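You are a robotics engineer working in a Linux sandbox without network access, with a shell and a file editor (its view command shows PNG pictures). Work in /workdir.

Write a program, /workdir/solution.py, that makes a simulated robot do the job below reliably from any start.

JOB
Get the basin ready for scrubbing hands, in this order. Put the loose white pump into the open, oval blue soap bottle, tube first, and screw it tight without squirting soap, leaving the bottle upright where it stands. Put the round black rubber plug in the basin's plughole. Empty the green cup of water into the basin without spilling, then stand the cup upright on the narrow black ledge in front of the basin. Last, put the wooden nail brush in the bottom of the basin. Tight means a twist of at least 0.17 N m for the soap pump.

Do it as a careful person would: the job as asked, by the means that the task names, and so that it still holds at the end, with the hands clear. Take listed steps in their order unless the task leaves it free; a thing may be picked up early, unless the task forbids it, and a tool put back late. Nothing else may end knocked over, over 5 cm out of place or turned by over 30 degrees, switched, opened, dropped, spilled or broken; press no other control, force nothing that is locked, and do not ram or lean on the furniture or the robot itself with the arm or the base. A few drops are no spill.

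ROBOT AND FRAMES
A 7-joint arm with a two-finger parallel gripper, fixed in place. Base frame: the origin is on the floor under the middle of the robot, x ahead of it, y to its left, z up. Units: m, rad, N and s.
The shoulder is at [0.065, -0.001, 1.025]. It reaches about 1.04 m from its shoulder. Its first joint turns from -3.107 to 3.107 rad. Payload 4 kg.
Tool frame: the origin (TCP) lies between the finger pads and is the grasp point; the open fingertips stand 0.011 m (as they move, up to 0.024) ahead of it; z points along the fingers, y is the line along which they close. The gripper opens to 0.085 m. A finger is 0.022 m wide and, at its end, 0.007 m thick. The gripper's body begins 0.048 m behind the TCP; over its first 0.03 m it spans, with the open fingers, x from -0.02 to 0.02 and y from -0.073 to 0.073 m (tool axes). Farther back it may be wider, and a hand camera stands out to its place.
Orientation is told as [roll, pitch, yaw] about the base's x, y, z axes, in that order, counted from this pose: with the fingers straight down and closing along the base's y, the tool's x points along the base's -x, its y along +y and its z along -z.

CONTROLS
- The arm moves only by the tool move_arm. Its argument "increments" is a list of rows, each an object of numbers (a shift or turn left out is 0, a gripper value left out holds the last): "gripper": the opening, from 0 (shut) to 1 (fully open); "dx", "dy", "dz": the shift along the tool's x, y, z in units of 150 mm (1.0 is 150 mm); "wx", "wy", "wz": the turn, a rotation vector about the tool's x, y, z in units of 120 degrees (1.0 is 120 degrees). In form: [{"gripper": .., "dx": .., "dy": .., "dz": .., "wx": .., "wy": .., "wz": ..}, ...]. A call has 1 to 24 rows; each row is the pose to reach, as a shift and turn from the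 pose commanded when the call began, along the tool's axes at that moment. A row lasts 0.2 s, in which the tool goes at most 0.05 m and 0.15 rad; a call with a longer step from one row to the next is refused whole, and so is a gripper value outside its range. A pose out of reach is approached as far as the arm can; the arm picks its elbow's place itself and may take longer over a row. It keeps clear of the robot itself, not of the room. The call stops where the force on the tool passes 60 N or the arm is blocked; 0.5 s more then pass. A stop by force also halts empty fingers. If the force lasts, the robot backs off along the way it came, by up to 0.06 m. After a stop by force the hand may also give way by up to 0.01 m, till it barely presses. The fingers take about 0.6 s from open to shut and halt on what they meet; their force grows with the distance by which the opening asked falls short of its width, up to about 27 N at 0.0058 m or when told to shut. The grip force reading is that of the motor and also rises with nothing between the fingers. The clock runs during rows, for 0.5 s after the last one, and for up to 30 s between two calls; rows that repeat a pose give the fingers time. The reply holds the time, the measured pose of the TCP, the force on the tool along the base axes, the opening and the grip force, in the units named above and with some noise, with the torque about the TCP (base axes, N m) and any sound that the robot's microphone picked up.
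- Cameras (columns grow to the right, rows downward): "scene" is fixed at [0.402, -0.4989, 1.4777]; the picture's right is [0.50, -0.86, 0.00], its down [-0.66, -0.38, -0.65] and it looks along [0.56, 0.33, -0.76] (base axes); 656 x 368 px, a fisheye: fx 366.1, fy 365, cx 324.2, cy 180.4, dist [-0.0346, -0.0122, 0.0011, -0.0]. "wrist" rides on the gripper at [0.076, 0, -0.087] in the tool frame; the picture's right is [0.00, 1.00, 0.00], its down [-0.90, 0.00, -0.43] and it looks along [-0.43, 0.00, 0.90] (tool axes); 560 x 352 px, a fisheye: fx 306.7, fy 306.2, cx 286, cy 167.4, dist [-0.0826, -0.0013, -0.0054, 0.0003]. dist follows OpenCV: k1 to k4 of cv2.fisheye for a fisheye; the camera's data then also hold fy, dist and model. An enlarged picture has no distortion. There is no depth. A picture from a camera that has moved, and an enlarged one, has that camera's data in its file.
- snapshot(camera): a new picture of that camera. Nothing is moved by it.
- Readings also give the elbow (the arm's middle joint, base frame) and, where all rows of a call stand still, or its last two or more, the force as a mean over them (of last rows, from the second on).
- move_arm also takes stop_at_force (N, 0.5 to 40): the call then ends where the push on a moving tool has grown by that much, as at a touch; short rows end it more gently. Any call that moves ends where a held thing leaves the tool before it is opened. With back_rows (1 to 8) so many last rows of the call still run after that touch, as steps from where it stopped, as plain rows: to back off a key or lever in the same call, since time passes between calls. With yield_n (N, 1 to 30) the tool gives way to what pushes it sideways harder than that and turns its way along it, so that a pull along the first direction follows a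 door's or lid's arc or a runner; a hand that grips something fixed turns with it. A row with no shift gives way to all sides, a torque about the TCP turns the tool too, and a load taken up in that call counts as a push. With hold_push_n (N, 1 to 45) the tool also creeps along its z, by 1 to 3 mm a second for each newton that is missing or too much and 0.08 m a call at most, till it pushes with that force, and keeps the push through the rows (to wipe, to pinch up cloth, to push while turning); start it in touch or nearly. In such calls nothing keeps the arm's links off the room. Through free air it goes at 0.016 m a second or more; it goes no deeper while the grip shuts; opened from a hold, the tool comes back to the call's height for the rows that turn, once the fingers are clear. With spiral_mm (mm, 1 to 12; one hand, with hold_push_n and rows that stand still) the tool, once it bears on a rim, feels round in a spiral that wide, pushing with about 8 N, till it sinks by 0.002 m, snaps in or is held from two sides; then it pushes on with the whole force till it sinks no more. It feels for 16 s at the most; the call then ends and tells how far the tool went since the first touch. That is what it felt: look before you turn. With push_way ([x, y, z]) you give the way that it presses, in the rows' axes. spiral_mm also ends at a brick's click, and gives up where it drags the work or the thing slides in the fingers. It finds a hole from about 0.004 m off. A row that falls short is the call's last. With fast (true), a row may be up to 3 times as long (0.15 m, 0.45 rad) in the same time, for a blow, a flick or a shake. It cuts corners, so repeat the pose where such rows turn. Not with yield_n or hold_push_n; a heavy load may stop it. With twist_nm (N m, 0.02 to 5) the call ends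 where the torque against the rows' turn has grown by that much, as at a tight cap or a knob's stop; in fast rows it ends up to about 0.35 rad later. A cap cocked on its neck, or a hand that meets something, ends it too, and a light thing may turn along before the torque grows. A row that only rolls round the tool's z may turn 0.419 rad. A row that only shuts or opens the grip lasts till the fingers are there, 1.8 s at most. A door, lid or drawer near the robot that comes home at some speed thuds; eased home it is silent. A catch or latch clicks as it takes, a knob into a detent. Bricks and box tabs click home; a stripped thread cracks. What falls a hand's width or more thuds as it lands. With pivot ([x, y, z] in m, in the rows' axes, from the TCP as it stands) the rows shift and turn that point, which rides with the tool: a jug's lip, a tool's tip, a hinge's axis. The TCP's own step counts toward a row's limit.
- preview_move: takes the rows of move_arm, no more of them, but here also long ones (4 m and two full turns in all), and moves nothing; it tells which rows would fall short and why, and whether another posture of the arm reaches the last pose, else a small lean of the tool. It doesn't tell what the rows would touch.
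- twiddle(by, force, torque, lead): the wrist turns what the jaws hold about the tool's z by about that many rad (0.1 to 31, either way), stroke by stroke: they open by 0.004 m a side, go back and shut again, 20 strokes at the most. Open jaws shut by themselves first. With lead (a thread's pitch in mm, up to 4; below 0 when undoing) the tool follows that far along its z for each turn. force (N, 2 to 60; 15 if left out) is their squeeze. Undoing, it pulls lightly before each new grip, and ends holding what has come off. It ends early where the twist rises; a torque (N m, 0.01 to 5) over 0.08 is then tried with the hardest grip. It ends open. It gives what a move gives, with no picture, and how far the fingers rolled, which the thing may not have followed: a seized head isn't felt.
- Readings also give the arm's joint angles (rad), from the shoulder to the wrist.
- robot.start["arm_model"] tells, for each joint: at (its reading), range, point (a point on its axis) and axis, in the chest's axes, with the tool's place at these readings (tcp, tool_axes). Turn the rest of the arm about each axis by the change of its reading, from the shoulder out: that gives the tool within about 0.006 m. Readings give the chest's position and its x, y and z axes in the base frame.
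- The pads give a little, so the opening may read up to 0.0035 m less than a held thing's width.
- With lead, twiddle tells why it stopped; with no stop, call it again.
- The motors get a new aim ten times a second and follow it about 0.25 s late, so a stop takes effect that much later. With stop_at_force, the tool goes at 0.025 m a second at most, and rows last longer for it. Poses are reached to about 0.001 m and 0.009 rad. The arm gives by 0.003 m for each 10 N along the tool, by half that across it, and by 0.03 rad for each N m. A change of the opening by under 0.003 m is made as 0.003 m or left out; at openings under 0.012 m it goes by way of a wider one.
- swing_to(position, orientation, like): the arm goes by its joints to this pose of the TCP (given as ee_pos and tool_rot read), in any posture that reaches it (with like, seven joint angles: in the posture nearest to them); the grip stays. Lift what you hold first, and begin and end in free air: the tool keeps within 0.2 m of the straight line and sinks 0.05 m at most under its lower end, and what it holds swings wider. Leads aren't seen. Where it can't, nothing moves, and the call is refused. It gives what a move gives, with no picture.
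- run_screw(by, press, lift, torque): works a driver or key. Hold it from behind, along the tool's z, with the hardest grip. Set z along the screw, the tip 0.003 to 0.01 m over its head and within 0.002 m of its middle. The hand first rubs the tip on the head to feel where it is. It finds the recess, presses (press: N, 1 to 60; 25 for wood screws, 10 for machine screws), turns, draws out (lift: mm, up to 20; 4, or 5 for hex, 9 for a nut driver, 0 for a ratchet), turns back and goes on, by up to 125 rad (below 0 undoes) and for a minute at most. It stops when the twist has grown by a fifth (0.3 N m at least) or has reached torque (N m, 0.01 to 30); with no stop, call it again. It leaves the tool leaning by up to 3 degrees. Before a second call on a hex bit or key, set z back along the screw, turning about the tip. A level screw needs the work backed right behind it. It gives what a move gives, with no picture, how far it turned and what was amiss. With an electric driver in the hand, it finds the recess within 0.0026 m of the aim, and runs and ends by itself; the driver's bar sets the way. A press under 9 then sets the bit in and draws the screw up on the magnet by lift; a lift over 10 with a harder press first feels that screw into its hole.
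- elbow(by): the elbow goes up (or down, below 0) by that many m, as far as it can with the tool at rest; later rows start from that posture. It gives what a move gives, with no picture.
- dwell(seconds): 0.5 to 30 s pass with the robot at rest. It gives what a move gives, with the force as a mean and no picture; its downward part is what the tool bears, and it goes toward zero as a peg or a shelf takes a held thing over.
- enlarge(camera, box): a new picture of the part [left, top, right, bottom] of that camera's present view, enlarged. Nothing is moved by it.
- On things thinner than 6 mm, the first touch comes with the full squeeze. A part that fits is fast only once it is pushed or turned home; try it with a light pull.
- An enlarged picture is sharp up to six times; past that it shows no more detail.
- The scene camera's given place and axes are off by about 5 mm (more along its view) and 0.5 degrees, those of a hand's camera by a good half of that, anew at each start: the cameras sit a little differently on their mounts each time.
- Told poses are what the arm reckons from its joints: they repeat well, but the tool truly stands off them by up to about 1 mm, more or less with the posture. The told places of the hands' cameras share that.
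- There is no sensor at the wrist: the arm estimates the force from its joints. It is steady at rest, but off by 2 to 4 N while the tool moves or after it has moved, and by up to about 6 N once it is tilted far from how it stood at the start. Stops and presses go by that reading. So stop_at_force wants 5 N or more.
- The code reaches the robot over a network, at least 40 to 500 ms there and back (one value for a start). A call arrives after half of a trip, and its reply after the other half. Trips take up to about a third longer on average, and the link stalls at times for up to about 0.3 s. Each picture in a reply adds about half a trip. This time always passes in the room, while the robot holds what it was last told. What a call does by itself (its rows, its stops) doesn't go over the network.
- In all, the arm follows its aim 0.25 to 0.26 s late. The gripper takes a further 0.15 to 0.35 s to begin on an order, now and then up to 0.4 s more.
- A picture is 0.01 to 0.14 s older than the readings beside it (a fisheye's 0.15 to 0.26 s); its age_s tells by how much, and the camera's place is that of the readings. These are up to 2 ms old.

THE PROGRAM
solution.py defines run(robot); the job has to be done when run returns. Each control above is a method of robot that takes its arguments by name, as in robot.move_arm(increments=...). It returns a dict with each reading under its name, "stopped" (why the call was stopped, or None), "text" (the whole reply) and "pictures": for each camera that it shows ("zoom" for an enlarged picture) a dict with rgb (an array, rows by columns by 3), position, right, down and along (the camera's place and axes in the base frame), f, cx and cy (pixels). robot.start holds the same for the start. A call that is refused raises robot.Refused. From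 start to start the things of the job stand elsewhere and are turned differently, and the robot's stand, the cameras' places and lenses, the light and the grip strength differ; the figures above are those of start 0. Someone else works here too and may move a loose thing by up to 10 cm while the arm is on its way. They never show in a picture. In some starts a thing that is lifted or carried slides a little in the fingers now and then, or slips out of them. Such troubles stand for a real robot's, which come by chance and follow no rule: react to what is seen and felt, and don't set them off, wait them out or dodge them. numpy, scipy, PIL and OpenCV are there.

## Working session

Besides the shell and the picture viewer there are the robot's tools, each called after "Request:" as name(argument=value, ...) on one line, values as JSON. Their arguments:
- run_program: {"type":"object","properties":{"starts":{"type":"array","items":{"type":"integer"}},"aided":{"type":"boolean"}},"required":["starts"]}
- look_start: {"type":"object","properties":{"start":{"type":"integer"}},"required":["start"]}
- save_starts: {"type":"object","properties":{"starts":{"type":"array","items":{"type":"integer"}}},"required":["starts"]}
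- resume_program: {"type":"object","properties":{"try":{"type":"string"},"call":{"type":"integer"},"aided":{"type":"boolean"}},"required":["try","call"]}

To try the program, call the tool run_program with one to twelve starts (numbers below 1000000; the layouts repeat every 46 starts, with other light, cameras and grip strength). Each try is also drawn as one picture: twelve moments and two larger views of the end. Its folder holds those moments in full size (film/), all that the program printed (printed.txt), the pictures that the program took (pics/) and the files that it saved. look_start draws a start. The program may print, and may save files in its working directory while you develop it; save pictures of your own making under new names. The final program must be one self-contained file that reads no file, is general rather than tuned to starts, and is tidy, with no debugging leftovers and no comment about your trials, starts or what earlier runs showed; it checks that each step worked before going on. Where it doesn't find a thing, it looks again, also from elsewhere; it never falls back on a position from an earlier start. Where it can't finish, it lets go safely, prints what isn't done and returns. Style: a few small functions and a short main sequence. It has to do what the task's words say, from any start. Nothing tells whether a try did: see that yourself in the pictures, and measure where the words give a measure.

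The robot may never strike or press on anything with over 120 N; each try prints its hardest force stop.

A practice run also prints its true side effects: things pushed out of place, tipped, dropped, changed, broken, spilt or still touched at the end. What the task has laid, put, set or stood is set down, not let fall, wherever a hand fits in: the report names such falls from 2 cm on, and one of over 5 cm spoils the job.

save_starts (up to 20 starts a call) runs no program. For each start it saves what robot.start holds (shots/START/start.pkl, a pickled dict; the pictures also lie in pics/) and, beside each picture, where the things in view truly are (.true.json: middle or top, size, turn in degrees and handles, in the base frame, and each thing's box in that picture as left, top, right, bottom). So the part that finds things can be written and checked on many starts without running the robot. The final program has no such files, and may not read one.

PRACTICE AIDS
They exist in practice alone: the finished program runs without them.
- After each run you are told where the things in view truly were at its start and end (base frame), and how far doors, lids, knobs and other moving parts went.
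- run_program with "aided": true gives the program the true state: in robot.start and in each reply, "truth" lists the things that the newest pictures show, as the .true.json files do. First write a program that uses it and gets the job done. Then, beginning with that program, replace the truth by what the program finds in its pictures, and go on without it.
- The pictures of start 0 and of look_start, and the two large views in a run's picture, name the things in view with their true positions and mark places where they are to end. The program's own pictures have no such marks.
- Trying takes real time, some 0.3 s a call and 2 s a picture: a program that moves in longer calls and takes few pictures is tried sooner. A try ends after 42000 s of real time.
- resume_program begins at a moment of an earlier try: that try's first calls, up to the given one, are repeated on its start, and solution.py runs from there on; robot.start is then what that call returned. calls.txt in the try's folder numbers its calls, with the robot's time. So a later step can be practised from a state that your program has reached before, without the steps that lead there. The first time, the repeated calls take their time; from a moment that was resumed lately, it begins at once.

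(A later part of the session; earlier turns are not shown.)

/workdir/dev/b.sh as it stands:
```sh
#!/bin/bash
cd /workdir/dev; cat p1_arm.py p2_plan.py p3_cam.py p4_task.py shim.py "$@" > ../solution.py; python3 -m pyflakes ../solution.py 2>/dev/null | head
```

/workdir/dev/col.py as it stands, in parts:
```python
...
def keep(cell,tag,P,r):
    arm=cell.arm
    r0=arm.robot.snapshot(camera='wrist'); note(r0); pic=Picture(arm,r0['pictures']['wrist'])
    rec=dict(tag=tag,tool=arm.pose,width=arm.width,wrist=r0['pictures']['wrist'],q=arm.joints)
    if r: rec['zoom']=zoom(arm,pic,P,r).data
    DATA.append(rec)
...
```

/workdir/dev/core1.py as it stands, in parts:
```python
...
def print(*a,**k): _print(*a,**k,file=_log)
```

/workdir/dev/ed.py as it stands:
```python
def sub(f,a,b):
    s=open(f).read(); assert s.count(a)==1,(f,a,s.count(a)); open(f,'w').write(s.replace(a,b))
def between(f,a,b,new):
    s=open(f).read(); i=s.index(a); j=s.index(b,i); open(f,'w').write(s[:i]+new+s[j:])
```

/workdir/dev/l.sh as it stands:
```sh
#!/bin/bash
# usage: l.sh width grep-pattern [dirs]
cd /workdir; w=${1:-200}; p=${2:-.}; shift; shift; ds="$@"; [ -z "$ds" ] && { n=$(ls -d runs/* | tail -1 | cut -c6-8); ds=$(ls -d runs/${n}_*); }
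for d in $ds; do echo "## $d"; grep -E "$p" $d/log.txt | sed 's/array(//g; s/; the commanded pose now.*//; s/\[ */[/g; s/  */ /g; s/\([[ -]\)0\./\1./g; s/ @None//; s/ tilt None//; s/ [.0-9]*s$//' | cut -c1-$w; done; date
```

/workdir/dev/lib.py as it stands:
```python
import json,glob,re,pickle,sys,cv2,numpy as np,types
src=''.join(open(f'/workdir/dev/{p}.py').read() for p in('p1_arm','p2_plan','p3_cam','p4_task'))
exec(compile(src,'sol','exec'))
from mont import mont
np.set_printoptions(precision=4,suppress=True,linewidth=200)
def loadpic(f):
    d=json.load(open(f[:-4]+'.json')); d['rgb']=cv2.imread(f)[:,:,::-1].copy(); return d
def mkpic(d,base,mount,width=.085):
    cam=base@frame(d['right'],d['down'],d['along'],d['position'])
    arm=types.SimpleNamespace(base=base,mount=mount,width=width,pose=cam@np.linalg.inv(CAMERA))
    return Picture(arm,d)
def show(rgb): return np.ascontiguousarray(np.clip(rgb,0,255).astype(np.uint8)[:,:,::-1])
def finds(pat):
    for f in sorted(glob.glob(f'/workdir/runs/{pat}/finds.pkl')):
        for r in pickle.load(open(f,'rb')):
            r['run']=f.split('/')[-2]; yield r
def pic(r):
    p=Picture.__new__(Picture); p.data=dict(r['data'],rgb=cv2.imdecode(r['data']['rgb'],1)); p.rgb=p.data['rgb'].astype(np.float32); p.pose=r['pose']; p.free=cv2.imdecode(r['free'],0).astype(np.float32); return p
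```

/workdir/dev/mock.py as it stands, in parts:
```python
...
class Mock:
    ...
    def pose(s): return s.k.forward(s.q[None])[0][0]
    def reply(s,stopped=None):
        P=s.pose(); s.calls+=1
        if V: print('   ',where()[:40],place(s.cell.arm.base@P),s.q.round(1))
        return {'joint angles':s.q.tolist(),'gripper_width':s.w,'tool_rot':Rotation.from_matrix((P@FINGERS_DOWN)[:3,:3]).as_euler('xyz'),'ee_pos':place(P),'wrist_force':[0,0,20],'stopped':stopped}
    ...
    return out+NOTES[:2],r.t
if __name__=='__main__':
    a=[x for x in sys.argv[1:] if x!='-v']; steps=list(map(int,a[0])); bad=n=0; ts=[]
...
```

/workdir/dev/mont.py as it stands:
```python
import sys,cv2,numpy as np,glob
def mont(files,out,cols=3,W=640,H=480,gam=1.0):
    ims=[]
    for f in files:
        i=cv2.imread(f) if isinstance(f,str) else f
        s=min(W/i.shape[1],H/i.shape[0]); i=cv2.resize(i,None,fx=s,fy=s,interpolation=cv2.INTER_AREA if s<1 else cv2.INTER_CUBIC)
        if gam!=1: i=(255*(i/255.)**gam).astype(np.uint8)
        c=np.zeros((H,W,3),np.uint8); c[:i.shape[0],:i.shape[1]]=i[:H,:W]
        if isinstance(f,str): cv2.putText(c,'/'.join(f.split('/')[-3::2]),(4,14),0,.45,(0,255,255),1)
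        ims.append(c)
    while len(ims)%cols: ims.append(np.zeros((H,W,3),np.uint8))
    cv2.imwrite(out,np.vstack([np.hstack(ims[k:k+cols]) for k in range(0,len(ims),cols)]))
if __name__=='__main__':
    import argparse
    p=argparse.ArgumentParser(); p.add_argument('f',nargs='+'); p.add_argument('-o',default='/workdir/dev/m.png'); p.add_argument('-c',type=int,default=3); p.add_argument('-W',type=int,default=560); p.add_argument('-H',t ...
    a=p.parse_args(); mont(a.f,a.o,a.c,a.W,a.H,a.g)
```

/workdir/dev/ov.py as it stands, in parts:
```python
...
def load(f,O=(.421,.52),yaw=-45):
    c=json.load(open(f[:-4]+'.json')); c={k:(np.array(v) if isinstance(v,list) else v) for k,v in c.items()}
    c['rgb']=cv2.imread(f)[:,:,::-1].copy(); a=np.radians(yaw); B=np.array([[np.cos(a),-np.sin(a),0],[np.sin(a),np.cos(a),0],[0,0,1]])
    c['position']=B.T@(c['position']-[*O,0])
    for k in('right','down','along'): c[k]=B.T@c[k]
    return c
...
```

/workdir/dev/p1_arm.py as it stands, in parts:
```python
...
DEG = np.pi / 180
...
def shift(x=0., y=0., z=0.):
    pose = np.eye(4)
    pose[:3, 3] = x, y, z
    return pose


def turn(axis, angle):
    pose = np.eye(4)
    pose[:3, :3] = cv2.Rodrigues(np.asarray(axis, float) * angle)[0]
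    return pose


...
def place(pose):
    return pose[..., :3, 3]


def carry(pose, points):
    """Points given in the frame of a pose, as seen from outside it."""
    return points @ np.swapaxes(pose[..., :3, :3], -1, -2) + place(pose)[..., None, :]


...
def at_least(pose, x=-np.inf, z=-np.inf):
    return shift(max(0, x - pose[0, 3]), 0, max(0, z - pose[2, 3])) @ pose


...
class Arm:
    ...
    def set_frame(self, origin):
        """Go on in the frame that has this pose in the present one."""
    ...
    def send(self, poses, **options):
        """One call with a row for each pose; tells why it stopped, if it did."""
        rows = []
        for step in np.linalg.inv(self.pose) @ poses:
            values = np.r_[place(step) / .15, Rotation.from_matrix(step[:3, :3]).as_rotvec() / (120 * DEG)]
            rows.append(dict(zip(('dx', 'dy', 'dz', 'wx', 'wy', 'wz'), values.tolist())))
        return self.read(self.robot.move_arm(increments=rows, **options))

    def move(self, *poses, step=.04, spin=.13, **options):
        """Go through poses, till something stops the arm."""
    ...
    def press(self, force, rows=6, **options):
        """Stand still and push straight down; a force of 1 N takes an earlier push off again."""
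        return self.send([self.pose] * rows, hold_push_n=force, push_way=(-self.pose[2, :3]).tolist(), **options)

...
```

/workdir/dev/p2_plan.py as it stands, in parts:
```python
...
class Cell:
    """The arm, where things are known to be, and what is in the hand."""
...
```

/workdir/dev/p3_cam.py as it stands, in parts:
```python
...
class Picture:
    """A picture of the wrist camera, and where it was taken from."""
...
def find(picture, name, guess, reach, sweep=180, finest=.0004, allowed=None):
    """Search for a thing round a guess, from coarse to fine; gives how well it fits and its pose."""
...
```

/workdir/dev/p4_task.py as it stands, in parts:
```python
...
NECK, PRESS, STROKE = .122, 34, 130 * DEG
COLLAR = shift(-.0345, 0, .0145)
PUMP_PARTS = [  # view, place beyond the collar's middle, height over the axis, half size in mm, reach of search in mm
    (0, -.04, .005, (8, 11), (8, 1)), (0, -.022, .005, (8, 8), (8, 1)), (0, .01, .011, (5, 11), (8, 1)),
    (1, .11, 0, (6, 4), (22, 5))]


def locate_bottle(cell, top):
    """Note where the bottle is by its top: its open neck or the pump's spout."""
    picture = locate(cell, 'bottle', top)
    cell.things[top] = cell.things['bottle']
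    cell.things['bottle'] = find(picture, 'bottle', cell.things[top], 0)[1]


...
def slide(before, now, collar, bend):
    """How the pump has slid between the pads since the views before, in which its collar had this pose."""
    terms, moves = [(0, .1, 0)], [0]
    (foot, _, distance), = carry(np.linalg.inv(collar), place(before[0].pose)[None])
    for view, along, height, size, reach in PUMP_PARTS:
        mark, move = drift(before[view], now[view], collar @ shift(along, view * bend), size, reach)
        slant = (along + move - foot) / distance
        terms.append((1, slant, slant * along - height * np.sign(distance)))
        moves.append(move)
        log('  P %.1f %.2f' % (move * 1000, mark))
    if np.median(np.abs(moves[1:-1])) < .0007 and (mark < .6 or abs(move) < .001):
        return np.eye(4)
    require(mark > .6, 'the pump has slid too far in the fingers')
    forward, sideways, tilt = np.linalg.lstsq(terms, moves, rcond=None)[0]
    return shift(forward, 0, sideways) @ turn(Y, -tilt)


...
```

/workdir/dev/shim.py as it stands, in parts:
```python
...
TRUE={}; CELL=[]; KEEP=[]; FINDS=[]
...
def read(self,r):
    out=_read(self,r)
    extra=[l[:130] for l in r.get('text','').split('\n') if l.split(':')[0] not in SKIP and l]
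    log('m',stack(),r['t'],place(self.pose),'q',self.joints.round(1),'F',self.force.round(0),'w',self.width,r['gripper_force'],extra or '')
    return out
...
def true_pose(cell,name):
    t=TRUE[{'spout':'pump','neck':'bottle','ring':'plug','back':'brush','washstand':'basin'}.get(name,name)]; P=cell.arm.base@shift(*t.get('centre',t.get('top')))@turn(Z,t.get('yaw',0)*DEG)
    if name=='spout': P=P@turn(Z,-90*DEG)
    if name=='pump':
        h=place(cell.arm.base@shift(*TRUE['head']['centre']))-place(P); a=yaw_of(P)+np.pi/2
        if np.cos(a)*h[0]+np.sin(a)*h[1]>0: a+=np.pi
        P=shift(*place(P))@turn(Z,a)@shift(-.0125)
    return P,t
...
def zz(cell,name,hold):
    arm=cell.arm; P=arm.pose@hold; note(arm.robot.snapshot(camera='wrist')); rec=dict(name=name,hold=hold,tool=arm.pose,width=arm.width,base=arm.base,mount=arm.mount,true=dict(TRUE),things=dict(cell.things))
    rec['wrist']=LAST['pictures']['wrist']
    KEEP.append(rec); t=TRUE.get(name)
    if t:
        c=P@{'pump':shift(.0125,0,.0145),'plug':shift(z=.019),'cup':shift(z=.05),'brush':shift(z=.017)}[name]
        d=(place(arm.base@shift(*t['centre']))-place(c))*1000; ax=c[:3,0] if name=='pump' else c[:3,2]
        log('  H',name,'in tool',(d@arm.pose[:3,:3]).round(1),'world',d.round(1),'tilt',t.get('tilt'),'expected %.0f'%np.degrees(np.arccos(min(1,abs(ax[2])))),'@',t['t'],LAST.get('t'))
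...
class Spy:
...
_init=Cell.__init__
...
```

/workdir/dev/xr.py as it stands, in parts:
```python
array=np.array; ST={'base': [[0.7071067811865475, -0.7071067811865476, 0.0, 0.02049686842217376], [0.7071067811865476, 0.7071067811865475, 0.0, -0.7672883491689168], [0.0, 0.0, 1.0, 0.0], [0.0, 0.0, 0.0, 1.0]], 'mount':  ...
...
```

```bash
cd /workdir/dev && cat > t48.py <<'E'
from lib import *
def log(*a): OUT.append(' '.join(str(x) for x in a).replace('  P','').replace('0.','.'))
def P(d):
    p=Picture.__new__(Picture); p.data=d['data']; p.rgb=d['data']['rgb'].astype(np.float32); p.pose=d['pose']; p.free=np.ones(p.rgb.shape[:2],np.float32); return p
def true_in_tool(k):
    t=k['true']; c=place(k['base']@shift(*t['pump']['centre'])); h=place(k['base']@shift(*t['head']['centre'])) if 'head' in t else c
    return carry(np.linalg.inv(k['tool']),np.array([c,h]))
CASES=[]
for f in sorted(glob.glob('/workdir/runs/*/keep.pkl')):
    K=pickle.load(open(f,'rb'))
    for i,k in enumerate(K):
        if k['name']!='slide': continue
        pics=[P(d) for d in k['pics']]; lying=k['lying']; a,b=K[i-2],K[i-1]
        tube=find(pics[1],'tube',lying@shift(.098),(.001,.007),sweep=12)[1]; bend=np.linalg.inv(lying)[1]@tube[:,3]
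        collar=np.linalg.inv(a['tool'])@lying; d=(true_in_tool(b)-true_in_tool(a))@collar[:3,:3]*1000
        CASES.append((f[14:-9],pics,lying,bend,d))
if __name__=='__main__':
    for name,pics,lying,bend,d in CASES:
        OUT=[]
        try: s=slide(pics[:2],pics[2:],lying,bend); r='fwd %.1f side %.1f tilt %.1f -> mid %.1f'%(s[0,3]*1e3,s[2,3]*1e3,s[2,0]/DEG,(s@shift(.047))[2,3]*1e3)
        except Trouble as e: r=str(e)
        print(name,'|'.join(OUT),'=>',r,' TRUE mid',d[0,[0,2]].round(1))
E
python3 t48.py
```

```text
Traceback (most recent call last):
  File "/workdir/dev/t48.py", line 20, in <module>
    try: s=slide(pics[:2],pics[2:],lying,bend); r='fwd %.1f side %.1f tilt %.1f -> mid %.1f'%(s[0,3]*1e3,s[2,3]*1e3,s[2,0]/DEG,(s@shift(.047))[2,3]*1e3)
           ~~~~~^^^^^^^^^^^^^^^^^^^^^^^^^^^^^^
  File "sol", line 831, in slide
NameError: name 'log' is not defined
```

```bash
cd /workdir/dev && sed -i '1s/.*/exec(open("lib.py").read())/' t48.py && python3 t48.py
```

```text
032_start201  -3.6 .44| -4.4 .44| -2.4 .49| -12.8 .43 => the pump has slid too far in the fingers  TRUE mid [ -4.5 -12.7]
032_start201  .0 .55| .0 .55| -.4 .53| -.8 .57 => fwd 0.0 side 0.0 tilt 0.0 -> mid 0.0  TRUE mid [-0.5  0.7]
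032_start203  .0 .50| .0 .53| .4 .49| -.4 .73 => fwd 0.0 side 0.0 tilt 0.0 -> mid 0.0  TRUE mid [ 0.9 -0.9]
032_start205  -2.4 .37| -2.8 .56| -3.2 .62| 8.0 .68 => fwd -2.5 side -1.4 tilt -4.9 -> mid -5.4  TRUE mid [-4.  -4.5]
032_start206  .0 .58| .0 .62| .4 .60| -.4 .70 => fwd 0.0 side 0.0 tilt 0.0 -> mid 0.0  TRUE mid [-0.5  0.8]
032_start207  .0 .52| .0 .61| .4 .63| -.4 .77 => fwd 0.0 side 0.0 tilt 0.0 -> mid 0.0  TRUE mid [-0.2  0.1]
032_start208  .0 .53| .0 .58| .4 .56| -.4 .71 => fwd 0.0 side 0.0 tilt 0.0 -> mid 0.0  TRUE mid [ 0.2 -0.2]
032_start209  .0 .47| -.4 .55| .4 .59| -.8 .79 => fwd 0.0 side 0.0 tilt 0.0 -> mid 0.0  TRUE mid [ 1.8 -0.4]
032_start210  .0 .55| .0 .58| .4 .62| -.4 .83 => fwd 0.0 side 0.0 tilt 0.0 -> mid 0.0  TRUE mid [ 0.6 -0.1]
032_start211  .0 .51| -.4 .55| .4 .54| .0 .76 => fwd 0.0 side 0.0 tilt 0.0 -> mid 0.0  TRUE mid [-0.3 -0.8]
034_start200  .0 .43| .0 .53| .4 .48| .0 .79 => fwd 0.0 side 0.0 tilt 0.0 -> mid 0.0  TRUE mid [ 0.5 -0.7]
034_start201  .0 .58| .0 .50| -.4 .49| -.4 .72 => fwd 0.0 side 0.0 tilt 0.0 -> mid 0.0  TRUE mid [0.8 0.2]
034_start205  -1.6 .51| -1.6 .62| -1.6 .58| .8 .67 => fwd -1.5 side -0.6 tilt -1.0 -> mid -1.4  TRUE mid [-3.1 -0.6]
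034_start212  .0 .53| .0 .58| .0 .66| .0 .68 => fwd 0.0 side 0.0 tilt 0.0 -> mid 0.0  TRUE mid [0.  0.4]
034_start213  .0 .53| .0 .61| .4 .58| .0 .71 => fwd 0.0 side 0.0 tilt 0.0 -> mid 0.0  TRUE mid [-0.1  0.3]
034_start214  .0 .46| .0 .42| .0 .64| .0 .68 => fwd 0.0 side 0.0 tilt 0.0 -> mid 0.0  TRUE mid [-0.2  0.5]
034_start215  .0 .47| .0 .47| .0 .53| -.4 .66 => fwd 0.0 side 0.0 tilt 0.0 -> mid 0.0  TRUE mid [-1.1  0.9]
034_start216  -1.2 .45| -1.6 .54| -2.0 .53| 1.2 .66 => fwd -1.6 side 0.7 tilt -1.9 -> mid -0.9  TRUE mid [-1.3 -2. ]
034_start217  -4.0 .48| -3.2 .48| -.8 .48| 11.2 .52 => the pump has slid too far in the fingers  TRUE mid [-3.  -9.2]
034_start217  .0 .51| .0 .58| .0 .58| .0 .61 => fwd 0.0 side 0.0 tilt 0.0 -> mid 0.0  TRUE mid [0.4 0.4]
034_start218  .0 .45| .0 .53| .4 .52| .0 .73 => fwd 0.0 side 0.0 tilt 0.0 -> mid 0.0  TRUE mid [0.2 0.1]
037_start200  .0 .44| .0 .50| .4 .53| .0 .79 => fwd 0.0 side 0.0 tilt 0.0 -> mid 0.0  TRUE mid [ 0.3 -1.1]
037_start201  -.4 .55| .0 .50| -.4 .48| -.4 .69 => fwd 0.0 side 0.0 tilt 0.0 -> mid 0.0  TRUE mid [-0.4 -0.3]
037_start212  .0 .46| .0 .44| .4 .56| -.4 .72 => fwd 0.0 side 0.0 tilt 0.0 -> mid 0.0  TRUE mid [0.6 0.9]
037_start213  .0 .50| .0 .60| .4 .56| .0 .67 => fwd 0.0 side 0.0 tilt 0.0 -> mid 0.0  TRUE mid [-0.1  0.5]
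037_start217  -2.0 .55| -2.0 .44| -1.6 .43| .8 .61 => fwd -1.4 side -1.6 tilt -0.7 -> mid -2.1  TRUE mid [-1.5 -3. ]
037_start218  .0 .44| .0 .41| .4 .53| .0 .71 => fwd 0.0 side 0.0 tilt 0.0 -> mid 0.0  TRUE mid [-0.3 -0.1]
045_start217  .0 .52| .0 .47| .0 .48| .0 .68 => fwd 0.0 side 0.0 tilt 0.0 -> mid 0.0  TRUE mid [-0.2 -0.8]
045_start217  .0 .55| .0 .53| .0 .55| -.8 .71 => fwd 0.0 side 0.0 tilt 0.0 -> mid 0.0  TRUE mid [-0.  -0.2]
045_start218  .0 .48| .0 .40| .4 .51| .0 .63 => fwd 0.0 side 0.0 tilt 0.0 -> mid 0.0  TRUE mid [ 0.4 -0.4]
045_start219  .0 .54| .0 .48| .0 .63| 22.0 .67 => fwd 3.8 side -9.7 tilt -7.2 -> mid -15.6  TRUE mid [ 0.2 -0. ]
045_start219  .0 .65| .0 .55| -.4 .59| .0 .63 => fwd 0.0 side 0.0 tilt 0.0 -> mid 0.0  TRUE mid [ 0.9 -1. ]
045_start220  .0 .47| .0 .42| .4 .48| -2.0 .57 => fwd 0.0 side 0.0 tilt 0.0 -> mid 0.0  TRUE mid [ 0.6 -0.8]
045_start221  -.4 .56| -.4 .47| .4 .59| 3.6 .65 => fwd 0.6 side -2.6 tilt -0.7 -> mid -3.1  TRUE mid [-1.9 -2.6]
045_start222  .0 .44| -1.6 .37| .4 .54| -.8 .72 => fwd 0.0 side 0.0 tilt 0.0 -> mid 0.0  TRUE mid [-0.5  0.2]
```

```bash
cd /workdir/dev && python3 - <<'E'
from ed import *
between('p4_task.py',"PUMP_PARTS = [","def locate_bottle",'''PUMP_PARTS = [  # view, place beyond the collar's middle, height over the axis, half size in mm
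    (0, -.04, .005, (8, 11)), (0, -.022, .005, (8, 8)), (0, .01, .011, (5, 11)), (1, .11, 0, (6, 4))]


''')
sub('p4_task.py',"""    for view, along, height, size, reach in PUMP_PARTS:
""","""    for view, along, height, size in PUMP_PARTS:
        reach = (min(22, 5 + 6000 * np.median(np.abs(moves[1:]))), 5) if view else (8, 1)  # the tip goes with the top
""")
E
python3 t48.py | grep -v "fwd 0.0 side 0.0"
cat > mkx6.py <<'E'
import pickle,sys,numpy as np
d=sys.argv[1]
K=[r for r in pickle.load(open(f'/workdir/runs/{d}/keep.pkl','rb')) if r['name']=='pump']; k=K[3]
s=pickle.load(open('/workdir/shots/%d/start.pkl'%(int(d.split('start')[1])%46),'rb'))
st=dict(base=k['base'].tolist(),mount=k['mount'].tolist(),things={n:p.tolist() for n,p in k['things'].items()},model=s['arm_model'],hold=k['hold'].tolist())
open('xr.py','w').write(f'''
ST={st!r}
_spy=Spy.__init__
def spy(s,r):
    _spy(s,r); s.start=dict(r.start,arm_model=ST['model'])
Spy.__init__=spy
def init(self,robot):
    _init(self,robot); CELL[:]=[self]; self.arm.set_frame(np.linalg.inv(ST['base'])); self.arm.mount=np.array(ST['mount']); self.things.update({{n:np.array(p) for n,p in ST['things'].items()}})
Cell.__init__=init
'''+open(sys.argv[2]).read())
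L=open(f'/workdir/runs/{d}/calls.txt').read().split('\n'); import re
t=[l for l in open(f'/workdir/runs/{d}/log.txt') if l.startswith('m insert_pump')][0].split()[2]
print([l for l in L if f' {t} s' in l])
E
cat > x6.py <<'E'
def hook(arm,rim,C,th,d,extra,force=7):
    u=arm.pose[:3,1]*[1,1,0]; u/=np.linalg.norm(u); v=np.cross(Z,u)
    P=lambda th,d,z: shift(*(C+d*u+z*Z))@turn(v,th)@shift(*-C)@rim
    arm.move(P(th,d,.008),step=.01,spin=.08)
    st=arm.move(P(th,d,-.012),step=.002,stop_at_force=force)
    z=arm.pose[2,3]-P(th,d,0)[2,3]
    arm.move(P(th,-extra,z),step=.0015); f1=arm.force.copy()
    arm.move(P(0,-extra,z-.0005),P(0,0,z-.0005),spin=.05,step=.001); f2=arm.force.copy()
    st2=arm.move(P(0,0,-.018),step=.002,stop_at_force=8)
    return z*1000,(arm.pose[2,3]-rim[2,3])*1000,f1.round(),f2.round()
def exp(cell):
    arm=cell.arm; hold=np.array(ST['hold']); seat=shift(z=-.008)@arm.pose; C=place(cell.things['neck'])+Z*NECK
    u=arm.pose[:3,1]*[1,1,0]; u/=np.linalg.norm(u); v=np.cross(Z,u)
    for th,d,extra in ((12,.003,.0015),(8,.003,.0015)):
      for eu,ev in ((0,0),(1.5,0),(-1.5,0),(0,1.5),(0,-1.5),(0,0)):
        e=(eu*u+ev*v)/1000
        r=hook(arm,shift(*e)@seat,C+e,th*DEG,d,extra)
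        zz(cell,'pump',hold)
        log('T',th,d,extra,'e',eu,ev,'touch %.1f end %.1f'%r[:2],r[2:],'bottle',place(true_pose(cell,'bottle')[0]))
        arm.move(shift(z=seat[2,3]+.008-arm.pose[2,3])@arm.pose,step=.004)
STEPS=[(exp,[],'exp')]
def attempt(cell,step,loose): step(cell); return False
E
python3 mkx6.py 045_start220 x6.py && ./b.sh xr.py
```

```text
032_start201  -3.6 .44| -4.4 .44| -2.4 .49| -12.8 .43 => the pump has slid too far in the fingers  TRUE mid [ -4.5 -12.7]
032_start205  -2.4 .37| -2.8 .56| -3.2 .62| 8.0 .68 => fwd -2.5 side -1.4 tilt -4.9 -> mid -5.4  TRUE mid [-4.  -4.5]
034_start205  -1.6 .51| -1.6 .62| -1.6 .58| .8 .67 => fwd -1.5 side -0.6 tilt -1.0 -> mid -1.4  TRUE mid [-3.1 -0.6]
034_start216  -1.2 .45| -1.6 .54| -2.0 .53| 1.2 .66 => fwd -1.6 side 0.7 tilt -1.9 -> mid -0.9  TRUE mid [-1.3 -2. ]
034_start217  -4.0 .48| -3.2 .48| -.8 .48| 11.2 .52 => the pump has slid too far in the fingers  TRUE mid [-3.  -9.2]
037_start217  -2.0 .55| -2.0 .44| -1.6 .43| .8 .61 => fwd -1.4 side -1.6 tilt -0.7 -> mid -2.1  TRUE mid [-1.5 -3. ]
045_start221  -.4 .56| -.4 .47| .4 .59| 3.6 .65 => fwd 0.6 side -2.6 tilt -0.7 -> mid -3.1  TRUE mid [-1.9 -2.6]
['53 95.5 s move_arm', '54 95.5 s snapshot']
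```

Request:
resume_program(try="045_start220", call=53, aided=true)

```text
start 220: the program ran to its end; ended at 214 s after 84 calls; force stops 0; side effects: soap bottle/cap is still touched; picture: runs/046_start220/film.png
truly, at the start (base frame, m): blue soap bottle middle [0.254, 0.335, 0.805], turned -51.0 degrees; rubber basin plug middle [0.378, 0.181, 0.763], turned 159.0 degrees; plughole top [0.419, 0.514, 0.772], turned -45.0 degrees; plastic cup middle [0.41, 0.006, 0.794], turned 26.0 degrees; white basin middle [0.421, 0.521, 0.808], turned -45.0 degrees; basin ledge top [0.249, 0.348, 0.744], turned -45.0 degrees; nail brush middle [0.149, 0.428, 0.761], turned 117.0 degrees; basin top [0.421, 0.521, 0.78], turned -45.0 degrees; spare pump head middle [0.688, -0.092, 0.895], slid to -0.0 (shut 0.0, open 0.011)
truly, at the end (base frame, m): blue soap bottle middle [0.252, 0.336, 0.824], turned -48.0 degrees; rubber basin plug middle [0.378, 0.181, 0.763], turned 159.0 degrees; plastic cup middle [0.41, 0.006, 0.794], turned 26.0 degrees; white basin middle [0.421, 0.521, 0.808], turned -45.0 degrees; nail brush middle [0.149, 0.428, 0.761], turned 117.0 degrees; basin top [0.421, 0.521, 0.78], turned -45.0 degrees; soap pump middle [0.252, 0.336, 0.836], turned 160.0 degrees; soap pump head middle [0.255, 0.344, 0.918], slid to -0.0 (shut 0.0, open 0.011); tap knob middle [0.497, 0.591, 1.034], turned to 0.0 degrees (shut 0.0, open 90.0)
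truly, parts that move: spare pump head slides from 0 (shut) to 11 (open) mm: -0 at the start, -0 to -0 on the way, -0 at the end; tap knob turns from 0 (shut) to 90 (open) degrees: 0 at the start, 0 to 0 on the way, 0 at the end; soap pump head slides from 0 (shut) to 11 (open) mm: -0 at the start, -0 to -0 on the way, -0 at the end
Not done: exp
```

```bash
cd /workdir/dev && ./l.sh 200 '^T|  H|FAIL|Error'
```

```text
## runs/046_start220
 H pump in tool [-.2 .1 -. ] world [-.1 -.1 .2] tilt 0 expected 0 @ None None
T 12 .003 .0015 e 0 0 touch -2.1 end -10.9 ([1., -1., -.]), [., -1., -1.])) bottle [.013 -.2497 .805 ]
 H pump in tool [.2 -.5 -.4] world [.3 .6 .1] tilt 0 expected 0 @ None None
T 12 .003 .0015 e 1.5 0 touch -8.3 end -10.8 ([-., -1., -2.]), [-1., -1., -4.])) bottle [.0123 -.2504 .805 ]
 H pump in tool [.2 -.6 . ] world [. .6 -.2] tilt 0 expected 0 @ None None
T 12 .003 .0015 e -1.5 0 touch -8.5 end -10.5 ([-1., -1., -.]), [-1., ., -4.])) bottle [.0123 -.2461 .805 ]
 H pump in tool [.3 -.3 -.1] world [.2 .3 -.1] tilt 0 expected 0 @ None None
T 12 .003 .0015 e 0 1.5 touch -8.6 end -10.6 ([-3., -1., -1.]), [-1., -., -4.])) bottle [.0151 -.249 .805 ]
 H pump in tool [.1 -.6 -.3] world [.2 .7 .1] tilt 0 expected 0 @ None None
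T 12 .003 .0015 e 0 -1.5 touch -8.4 end -10.8 ([-1., ., -2.]), [-1., 1., -2.])) bottle [.0116 -.2483 .805 ]
 H pump in tool [-.1 -.2 .3] world [-.4 .1 -.1] tilt 0 expected 0 @ None None
T 12 .003 .0015 e 0 0 touch -8.6 end -10.6 ([-1., -., -1.]), [-., 1., -2.])) bottle [.013 -.2483 .805 ]
 H pump in tool [.3 .2 -.2] world [.4 -.2 -.1] tilt 0 expected 0 @ None None
T 8 .003 .0015 e 0 0 touch -8.6 end -10.6 ([., -1., -1.]), [-1., -., -3.])) bottle [.013 -.2483 .805 ]
 H pump in tool [-.1 -.1 -.2] world [.1 .1 .2] tilt 0 expected 0 @ None None
T 8 .003 .0015 e 1.5 0 touch -8.7 end -10.9 ([-1., -1., -3.]), [-., ., -4.])) bottle [.013 -.2497 .805 ]
 H pump in tool [.2 -.1 -.7] world [.6 .2 .3] tilt 0 expected 0 @ None None
T 8 .003 .0015 e -1.5 0 touch -8.7 end -11.0 ([-1., -2., -.]), [-1., -1., -3.])) bottle [.013 -.2468 .805 ]
 H pump in tool [-.1 -.3 .1] world [-.2 .3 -. ] tilt 0 expected 0 @ None None
T 8 .003 .0015 e 0 1.5 touch -8.8 end -10.7 ([-1., ., -.]), [-., -., -4.])) bottle [.0137 -.249 .805 ]
 H pump in tool [-.1 . -.1] world [-. -. .1] tilt 0 expected 0 @ None None
T 8 .003 .0015 e 0 -1.5 touch -9.0 end -10.8 ([., -2., -1.]), [-1., 1., -3.])) bottle [.0123 -.249 .805 ]
 H pump in tool [-.3 -.2 .1] world [-.3 .1 .2] tilt 0 expected 0 @ None None
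T 8 .003 .0015 e 0 0 touch -8.9 end -10.9 ([-1., -., -4.]), [-., ., -5.])) bottle [.0123 -.249 .805 ]
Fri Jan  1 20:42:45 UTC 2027
```

```bash
cd /workdir/dev && cat > x6.py <<'E'
def hook(arm,rim,C,th,d,extra,force=7):
    u=arm.pose[:3,1]*[1,1,0]; u/=np.linalg.norm(u); v=np.cross(Z,u)
    P=lambda th,d,z: shift(*(C+d*u+z*Z))@turn(v,th)@shift(*-C)@rim
    arm.move(P(th,d,.008),step=.01,spin=.08)
    st=arm.move(P(th,d,-.006),step=.002,stop_at_force=force)
    z=arm.pose[2,3]-P(th,d,0)[2,3]
    arm.move(P(th,-extra,z),step=.0015); f1=arm.force.copy()
    arm.move(P(0,-extra,z-.0005),P(0,0,z-.0005),spin=.05,step=.001); f2=arm.force.copy()
    st2=arm.move(P(0,0,-.0055),step=.001,stop_at_force=6)
    return z*1000,(arm.pose[2,3]-rim[2,3])*1000,bool(st),bool(st2),f1.round(),f2.round(),arm.force.round()
def exp(cell):
    arm=cell.arm; hold=np.array(ST['hold']); seat=shift(z=-.008)@arm.pose; C=place(cell.things['neck'])+Z*NECK
    u=arm.pose[:3,1]*[1,1,0]; u/=np.linalg.norm(u); v=np.cross(Z,u)
    zz(cell,'pump',hold); b0=place(true_pose(cell,'bottle')[0]); b=b0
    for th,d,extra in ((12,.003,.0015),(8,.003,.0015)):
      for eu,ev in ((1.5,0),(-1.5,0),(0,1.5),(0,-1.5),(0,2.5),(0,-2.5)):
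        e=(eu*u+ev*v)/1000+(b-b0)*[1,1,0]
        r=hook(arm,shift(*e)@seat,C+e,th*DEG,d,extra)
        arm.move(shift(z=seat[2,3]+.008-arm.pose[2,3])@arm.pose,step=.004)
        zz(cell,'pump',hold); b=place(true_pose(cell,'bottle')[0])
        log('T',th,d,extra,'e',eu,ev,'touch %.1f end %.1f'%r[:2],r[2:],'bottle',b,TRUE['pump']['tilt'])
STEPS=[(exp,[],'exp')]
def attempt(cell,step,loose): step(cell); return False
E
python3 mkx6.py 045_start220 x6.py && ./b.sh xr.py
```

```text
['53 95.5 s move_arm', '54 95.5 s snapshot']
```

Request:
resume_program(try="045_start220", call=53, aided=true)

```text
start 220: the program ran to its end; ended at 202 s after 85 calls; force stops 0; side effects: soap bottle/cap is still touched; picture: runs/047_start220/film.png
truly, at the start (base frame, m): blue soap bottle middle [0.254, 0.335, 0.805], turned -51.0 degrees; rubber basin plug middle [0.378, 0.181, 0.763], turned 159.0 degrees; plughole top [0.419, 0.514, 0.772], turned -45.0 degrees; plastic cup middle [0.41, 0.006, 0.794], turned 26.0 degrees; white basin middle [0.421, 0.521, 0.808], turned -45.0 degrees; basin ledge top [0.249, 0.348, 0.744], turned -45.0 degrees; nail brush middle [0.149, 0.428, 0.761], turned 117.0 degrees; basin top [0.421, 0.521, 0.78], turned -45.0 degrees; spare pump head middle [0.688, -0.092, 0.895], slid to -0.0 (shut 0.0, open 0.011)
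truly, at the end (base frame, m): blue soap bottle middle [0.251, 0.335, 0.805], turned -51.0 degrees; rubber basin plug middle [0.378, 0.181, 0.763], turned 159.0 degrees; plastic cup middle [0.41, 0.006, 0.794], turned 26.0 degrees; white basin middle [0.421, 0.521, 0.808], turned -45.0 degrees; nail brush middle [0.149, 0.428, 0.761], turned 117.0 degrees; basin top [0.421, 0.521, 0.78], turned -45.0 degrees; soap pump middle [0.249, 0.336, 0.836], turned 160.0 degrees; soap pump head middle [0.251, 0.345, 0.918], slid to -0.0 (shut 0.0, open 0.011); tap knob middle [0.497, 0.591, 1.034], turned to 0.0 degrees (shut 0.0, open 90.0)
truly, parts that move: spare pump head slides from 0 (shut) to 11 (open) mm: -0 at the start, -0 to -0 on the way, -0 at the end; soap pump head slides from 0 (shut) to 11 (open) mm: -0 at the start, -0 to -0 on the way, -0 at the end; tap knob turns from 0 (shut) to 90 (open) degrees: 0 at the start, 0 to 0 on the way, 0 at the end
Not done: exp
```

```bash
cd /workdir/dev && ./l.sh 200 '^T|FAIL|Error'
```

```text
## runs/047_start220
T 12 .003 .0015 e 1.5 0 touch -1.9 end -5.3 (True, False, [1., 1., -1.]), [., -1., -1.]), [., -1., -2.])) bottle [.0137 -.249 .805 ] 0
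T 12 .003 .0015 e -1.5 0 touch -2.2 end -5.5 (True, False, [-., 1., -2.]), [-2., 1., -2.]), [-2., -., -2.])) bottle [.013 -.2483 .805 ] 0
T 12 .003 .0015 e 0 1.5 touch -2.3 end -5.1 (True, False, [., ., -2.]), [-1., -., -2.]), [-1., -., -1.])) bottle [.013 -.2483 .805 ] 0
T 12 .003 .0015 e 0 -1.5 touch -.9 end -1.6 (True, True, [1., -1., -.]), [-., -2., 2.]), [-1., -., -.])) bottle [.013 -.2483 .805 ] 0
T 12 .003 .0015 e 0 2.5 touch -1.4 end -1.6 (True, True, [-2., ., .]), [-2., -., 2.]), [-., -., -1.])) bottle [.013 -.2483 .805 ] 0
T 12 .003 .0015 e 0 -2.5 touch -.6 end -1.3 (True, True, [1., ., 2.]), [., -1., .]), [-1., ., -2.])) bottle [.0123 -.249 .805 ] 0
T 8 .003 .0015 e 1.5 0 touch 3.8 end -1.5 (True, True, [-., 1., .]), [-1., 2., -2.]), [-1., 2., -2.])) bottle [.0123 -.249 .805 ] 0
T 8 .003 .0015 e -1.5 0 touch -1.3 end -1.9 (True, True, [-., -., 2.]), [-1., -1., 1.]), [-., ., -2.])) bottle [.0123 -.249 .805 ] 0
T 8 .003 .0015 e 0 1.5 touch -2.2 end -5.5 (True, False, [-., -., -3.]), [-1., 1., -2.]), [-1., 1., -2.])) bottle [.0123 -.249 .805 ] 0
T 8 .003 .0015 e 0 -1.5 touch -1.2 end -1.3 (True, True, [., -2., -1.]), [-1., -1., 1.]), [-1., -1., -2.])) bottle [.0123 -.249 .805 ] 0
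T 8 .003 .0015 e 0 2.5 touch -1.6 end -1.7 (True, True, [-2., -1., -.]), [-1., -1., 3.]), [-1., ., .])) bottle [.0123 -.249 .805 ] 0
T 8 .003 .0015 e 0 -2.5 touch -.6 end -1.8 (True, True, [-1., -2., -1.]), [-1., 2., -1.]), [-1., 1., -1.])) bottle [.0116 -.2497 .805 ] 0
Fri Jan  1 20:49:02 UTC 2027
```

```bash
cd /workdir/dev && cat > x6.py <<'E'
def rub(arm,rim,dz,R,turns):
    arm.send([at_least(arm.pose,z=rim[2,3]+.004),shift(z=.004)@rim])
    st=arm.move(shift(z=-.0055)@rim,step=.001,stop_at_force=6)
    z=arm.pose[2,3]-rim[2,3]; f0=arm.force.copy()
    if not st: return z*1000,z*1000,'direct'
    s=np.sqrt(np.linspace(0,1,23))
    arm.send([shift(*turn(Z,2*np.pi*turns*k)[:2,0]*R*k,z-dz)@rim for k in s]+[shift(z=z-dz)@rim]); f1=arm.force.copy()
    st2=arm.move(shift(z=-.0055)@rim,step=.001,stop_at_force=6)
    return z*1000,(arm.pose[2,3]-rim[2,3])*1000,'miss' if st2 else 'IN',f0.round(),f1.round(),arm.force.round()
def exp(cell):
    arm=cell.arm; hold=np.array(ST['hold']); seat=shift(z=-.008)@arm.pose; C=place(cell.things['neck'])+Z*NECK
    u=arm.pose[:3,1]*[1,1,0]; u/=np.linalg.norm(u); v=np.cross(Z,u)
    zz(cell,'pump',hold); b0=place(true_pose(cell,'bottle')[0]); b=b0
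    for dz,R,turns in ((0,.003,3),(.0005,.003,3),(.001,.003,3)):
      for eu,ev in ((1.5,0),(-1.5,0),(0,1.8),(0,-1.5),(1.5,1.5),(-1.5,-1.5)):
        e=(eu*u+ev*v)/1000+(b-b0)*[1,1,0]
        r=rub(arm,shift(*e)@seat,dz,R,turns)
        arm.move(shift(z=seat[2,3]+.008-arm.pose[2,3])@arm.pose,step=.004)
        zz(cell,'pump',hold); b=place(true_pose(cell,'bottle')[0])
        log('T',dz,R,turns,'e',eu,ev,'touch %.1f end %.1f'%r[:2],r[2:],'bottle',b,TRUE['pump']['tilt'])
    e=(1.5*u-1.5*v)/1000+(b-b0)*[1,1,0]; arm.reach(shift(*e)@shift(z=.002)@seat); arm.press(10,rows=8,spiral_mm=4); log('T spiral',(place(arm.pose)-place(seat))*1000,arm.reply['text'][-300:].replace('\n',' '))
STEPS=[(exp,[],'exp')]
def attempt(cell,step,loose): step(cell); return False
E
python3 mkx6.py 045_start220 x6.py && ./b.sh xr.py
```

```text
['53 95.5 s move_arm', '54 95.5 s snapshot']
```

Request:
resume_program(try="045_start220", call=53, aided=true)

```text
start 220: the program ran to its end; ended at 311 s after 107 calls; force stops 0; side effects: soap bottle/cap is still touched; picture: runs/048_start220/film.png
truly, at the start (base frame, m): blue soap bottle middle [0.254, 0.335, 0.805], turned -51.0 degrees; rubber basin plug middle [0.378, 0.181, 0.763], turned 159.0 degrees; plughole top [0.419, 0.514, 0.772], turned -45.0 degrees; plastic cup middle [0.41, 0.006, 0.794], turned 26.0 degrees; white basin middle [0.421, 0.521, 0.808], turned -45.0 degrees; basin ledge top [0.249, 0.348, 0.744], turned -45.0 degrees; nail brush middle [0.149, 0.428, 0.761], turned 117.0 degrees; basin top [0.421, 0.521, 0.78], turned -45.0 degrees; spare pump head middle [0.688, -0.092, 0.895], slid to -0.0 (shut 0.0, open 0.011)
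truly, at the end (base frame, m): blue soap bottle middle [0.252, 0.333, 0.805], turned -53.0 degrees; rubber basin plug middle [0.378, 0.181, 0.763], turned 159.0 degrees; plughole top [0.419, 0.514, 0.772], turned -45.0 degrees; plastic cup middle [0.41, 0.006, 0.794], turned 26.0 degrees; white basin middle [0.421, 0.521, 0.808], turned -45.0 degrees; nail brush middle [0.149, 0.428, 0.761], turned 117.0 degrees; basin top [0.421, 0.521, 0.78], turned -45.0 degrees; soap pump middle [0.249, 0.334, 0.826], turned 160.0 degrees; soap pump head middle [0.251, 0.343, 0.909], slid to -0.0 (shut 0.0, open 0.011); tap knob middle [0.497, 0.591, 1.034], turned to 0.0 degrees (shut 0.0, open 90.0)
truly, parts that move: spare pump head slides from 0 (shut) to 11 (open) mm: -0 at the start, -0 to -0 on the way, -0 at the end; soap pump head slides from 0 (shut) to 11 (open) mm: -0 at the start, -0 to -0 on the way, -0 at the end; tap knob turns from 0 (shut) to 90 (open) degrees: 0 at the start, 0 to 0 on the way, 0 at the end
Not done: exp
```

```bash
cd /workdir/dev && ./l.sh 420 '^T|FAIL|Error|^m press'
```

```text
## runs/048_start220
T 0 .003 3 e 1.5 0 touch -1.4 end -1.6 ('miss', [-1., ., -1.]), [1., ., -2.]), [1., ., -2.])) bottle [.0144 -.2483 .805 ] 0
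T 0 .003 3 e -1.5 0 touch -4.8 end -4.8 ('direct',) bottle [.0144 -.2483 .805 ] 0
T 0 .003 3 e 0 1.8 touch -1.6 end -5.4 ('IN', [-1., -1., -1.]), [-1., ., -2.]), [-1., 1., -2.])) bottle [.0144 -.2483 .805 ] 0
T 0 .003 3 e 0 -1.5 touch -1.4 end -1.6 ('miss', [-1., 1., -1.]), [-1., ., -2.]), [-1., 1., -1.])) bottle [.0137 -.249 .805 ] 0
T 0 .003 3 e 1.5 1.5 touch -1.2 end -5.3 ('IN', [-1., 1., -2.]), [-., 1., -2.]), [-1., 1., -2.])) bottle [.0144 -.2497 .805 ] 0
T 0 .003 3 e -1.5 -1.5 touch -1.6 end -1.6 ('miss', [-1., ., -2.]), [-1., 1., -2.]), [-1., 1., -2.])) bottle [.0137 -.249 .805 ] 0
T .0005 .003 3 e 1.5 0 touch -1.6 end -1.4 ('miss', [-1., 1., -1.]), [., 1., 1.]), [-1., ., -2.])) bottle [.0144 -.2497 .805 ] 0
T .0005 .003 3 e -1.5 0 touch -1.4 end -5.2 ('IN', [., ., -2.]), [-., -1., -2.]), [1., -1., -2.])) bottle [.0144 -.2497 .805 ] 0
T .0005 .003 3 e 0 1.8 touch -1.5 end -1.5 ('miss', [-1., ., -1.]), [., -., 3.]), [-1., -., -1.])) bottle [.0144 -.2497 .805 ] 1
T .0005 .003 3 e 0 -1.5 touch -1.7 end -1.7 ('miss', [-1., ., -1.]), [., 1., 2.]), [-., 1., -.])) bottle [.0144 -.2497 .805 ] 1
T .0005 .003 3 e 1.5 1.5 touch -1.4 end -5.1 ('IN', [-., 1., 1.]), [-1., 1., -1.]), [-1., ., -.])) bottle [.0151 -.2504 .805 ] 0
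T .0005 .003 3 e -1.5 -1.5 touch -1.6 end -4.7 ('IN', [-2., -., -2.]), [-2., 1., -3.]), [-2., ., -2.])) bottle [.0137 -.2504 .805 ] 0
T .001 .003 3 e 1.5 0 touch -1.6 end -1.9 ('miss', [-2., -., -1.]), [-1., 2., 3.]), [-1., 2., -1.])) bottle [.0137 -.2504 .805 ] 0
T .001 .003 3 e -1.5 0 touch -1.8 end -6.0 ('IN', [-., 1., -2.]), [-2., -., -3.]), [-., -1., -2.])) bottle [.0137 -.2504 .805 ] 0
T .001 .003 3 e 0 1.8 touch -4.8 end -4.8 ('direct',) bottle [.0137 -.2504 .805 ] 1
T .001 .003 3 e 0 -1.5 touch -1.9 end -1.7 ('miss', [., -1., -2.]), [-1., 1., 3.]), [., -., -1.])) bottle [.0137 -.2504 .805 ] 1
T .001 .003 3 e 1.5 1.5 touch -1.7 end -1.6 ('miss', [-2., -., -1.]), [-1., 1., 2.]), [-1., 1., -2.])) bottle [.0137 -.2504 .805 ] 0
T .001 .003 3 e -1.5 -1.5 touch -1.7 end -1.7 ('miss', [-2., ., -1.]), [-2., ., 2.]), [-1., -., -1.])) bottle [.0137 -.2504 .805 ] 0
m press<exp 310.9 [.0214 -.2497 .8818] q [.4 .7 -. 1.9 -.8 1.2 -.5] F [. -2. 7.] w .0276 21.7 ['the tool went since the first touch: [.0, .0023, -.0001]']
T spiral [-2.8284 -2.687 -1.8 ] .03, 1.89, -.785, 1.197, -.536] elbow: [.3072, .1081, 1.348] joints allow a turn about the tool's z of: [2.793, -5.585] the tool went since the first touch: [.0, .0023, -.0001] chest position: [.0001, .0, 1.0249] chest axes: [[1.0, .0, .0001], [.0, 1.0, .0001], [-.0001, -.0001, 1.0]]
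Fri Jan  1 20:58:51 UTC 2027
```

```bash
cd /workdir/dev && cat > x6.py <<'E'
def rub(arm,rim,C,dz,R,turns,n):
    arm.send([at_least(arm.pose,z=rim[2,3]+.004),shift(z=.004)@rim])
    st=arm.move(shift(z=-.0055)@rim,step=.001,stop_at_force=6)
    z=arm.pose[2,3]-rim[2,3]
    if not st: return z*1000,z*1000,'direct'
    P=[shift(*turn(Z,2*np.pi*turns*k)[:2,0]*R*k,z-dz[i%2])@rim for i,k in enumerate(np.sqrt(np.linspace(1,0,n)))]
    for p in np.array_split(P,n//23): arm.send(p)
    st2=arm.move(shift(z=-.0055)@rim,step=.001,stop_at_force=6)
    return z*1000,(arm.pose[2,3]-rim[2,3])*1000,'miss' if st2 else 'IN'
def hook(arm,rim,C,th,d,extra,w,dz):
    u=arm.pose[:3,1]*[1,1,0]; u/=np.linalg.norm(u); v=np.cross(Z,u); th*=DEG
    P=lambda th,d,z,s=0: shift(*(C+d*u+z*Z+s*v))@turn(v,th)@shift(*-C)@rim
    arm.move(P(th,d,.006),step=.01,spin=.08)
    st=arm.move(P(th,d,-.006),step=.001,stop_at_force=6)
    z=arm.pose[2,3]-P(th,d,0)[2,3]
    arm.move(P(th,0,z),P(th,-extra,z-dz/2,w),P(th,-extra,z-dz,-w),P(th,-extra,z-dz),step=.0008)
    arm.move(P(0,-extra,z-dz-.0005),P(0,0,z-dz-.0005),spin=.05,step=.001)
    st2=arm.move(P(0,0,-.0055),step=.001,stop_at_force=6)
    return z*1000,(arm.pose[2,3]-rim[2,3])*1000,'miss' if st2 else 'IN'
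def exp(cell):
    arm=cell.arm; hold=np.array(ST['hold']); seat=shift(z=-.008)@arm.pose; C=place(cell.things['neck'])+Z*NECK
    u=arm.pose[:3,1]*[1,1,0]; u/=np.linalg.norm(u); v=np.cross(Z,u)
    zz(cell,'pump',hold); b0=place(true_pose(cell,'bottle')[0]); b=b0
    for f,a in ((rub,((.0003,.0003),.003,4,46)),(rub,((-.0002,.0012),.003,3.7,46)),(hook,(12,.0035,.0015,.003,.001))):
      out=[]
      for eu,ev in ((1.7,0),(-1.7,0),(0,1.8),(0,-1.8),(1.5,1.5),(-1.5,-1.5),(1.5,-1.5),(-1.5,1.5)):
        e=(eu*u+ev*v)/1000+(b-b0)*[1,1,0]
        r=f(arm,shift(*e)@seat,C+e,*a)
        arm.move(shift(z=seat[2,3]+.008-arm.pose[2,3])@arm.pose,step=.004)
        zz(cell,'pump',hold); b=place(true_pose(cell,'bottle')[0])
        out.append('%.1f %s'%(r[0],r[2]))
      log('T',f.__name__,a,out,'bottle',b,TRUE['pump']['tilt'])
STEPS=[(exp,[],'exp')]
def attempt(cell,step,loose): step(cell); return False
E
python3 mkx6.py 045_start220 x6.py && ./b.sh xr.py
```

```text
['53 95.5 s move_arm', '54 95.5 s snapshot']
```

Request:
resume_program(try="045_start220", call=53, aided=true)

```text
start 220: the program ran to its end; ended at 443 s after 163 calls; force stops 0; side effects: soap bottle/cap is still touched; picture: runs/049_start220/film.png
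truly, at the start (base frame, m): blue soap bottle middle [0.254, 0.335, 0.805], turned -51.0 degrees; rubber basin plug middle [0.378, 0.181, 0.763], turned 159.0 degrees; plughole top [0.419, 0.514, 0.772], turned -45.0 degrees; plastic cup middle [0.41, 0.006, 0.794], turned 26.0 degrees; white basin middle [0.421, 0.521, 0.808], turned -45.0 degrees; basin ledge top [0.249, 0.348, 0.744], turned -45.0 degrees; nail brush middle [0.149, 0.428, 0.761], turned 117.0 degrees; basin top [0.421, 0.521, 0.78], turned -45.0 degrees; spare pump head middle [0.688, -0.092, 0.895], slid to -0.0 (shut 0.0, open 0.011)
truly, at the end (base frame, m): blue soap bottle middle [0.248, 0.335, 0.805], turned -49.0 degrees; rubber basin plug middle [0.378, 0.181, 0.763], turned 159.0 degrees; plastic cup middle [0.41, 0.006, 0.794], turned 26.0 degrees; white basin middle [0.421, 0.521, 0.808], turned -45.0 degrees; nail brush middle [0.149, 0.428, 0.761], turned 117.0 degrees; basin top [0.421, 0.521, 0.78], turned -45.0 degrees; soap pump middle [0.25, 0.335, 0.836], turned 160.0 degrees; soap pump head middle [0.252, 0.343, 0.918], slid to -0.0 (shut 0.0, open 0.011); tap knob middle [0.497, 0.591, 1.034], turned to 0.0 degrees (shut 0.0, open 90.0)
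truly, parts that move: spare pump head slides from 0 (shut) to 11 (open) mm: -0 at the start, -0 to -0 on the way, -0 at the end; soap pump head slides from 0 (shut) to 11 (open) mm: -0 at the start, -0 to -0 on the way, -0 at the end; tap knob turns from 0 (shut) to 90 (open) degrees: 0 at the start, 0 to 0 on the way, 0 at the end
Not done: exp
```

```bash
cd /workdir/dev && ./l.sh 420 '^T|FAIL|Error|^m press'
```

```text
## runs/049_start220
T rub ((0.0003, .0003), .003, 4, 46) ['-1.4 IN', '-5.0 direct', '-1.7 miss', '-1.7 IN', '-1.8 miss', '-1.7 miss', '-1.6 miss', '-1.6 miss'] bottle [.0123 -.249 .805 ] 0
T rub ((-.0002, .0012), .003, 3.7, 46) ['-1.7 IN', '-4.7 direct', '-1.8 IN', '-1.9 miss', '-2.1 IN', '-1.8 IN', '-2.0 IN', '-2.4 IN'] bottle [.0101 -.2497 .805 ] 1
T hook (12, .0035, .0015, .003, .001) ['2.8 miss', '-2.9 IN', '-1.8 miss', '-1.9 IN', '3.0 miss', '-2.0 miss', '-1.8 miss', '-2.7 IN'] bottle [.0094 -.2518 .805 ] 1
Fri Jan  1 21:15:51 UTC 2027
```

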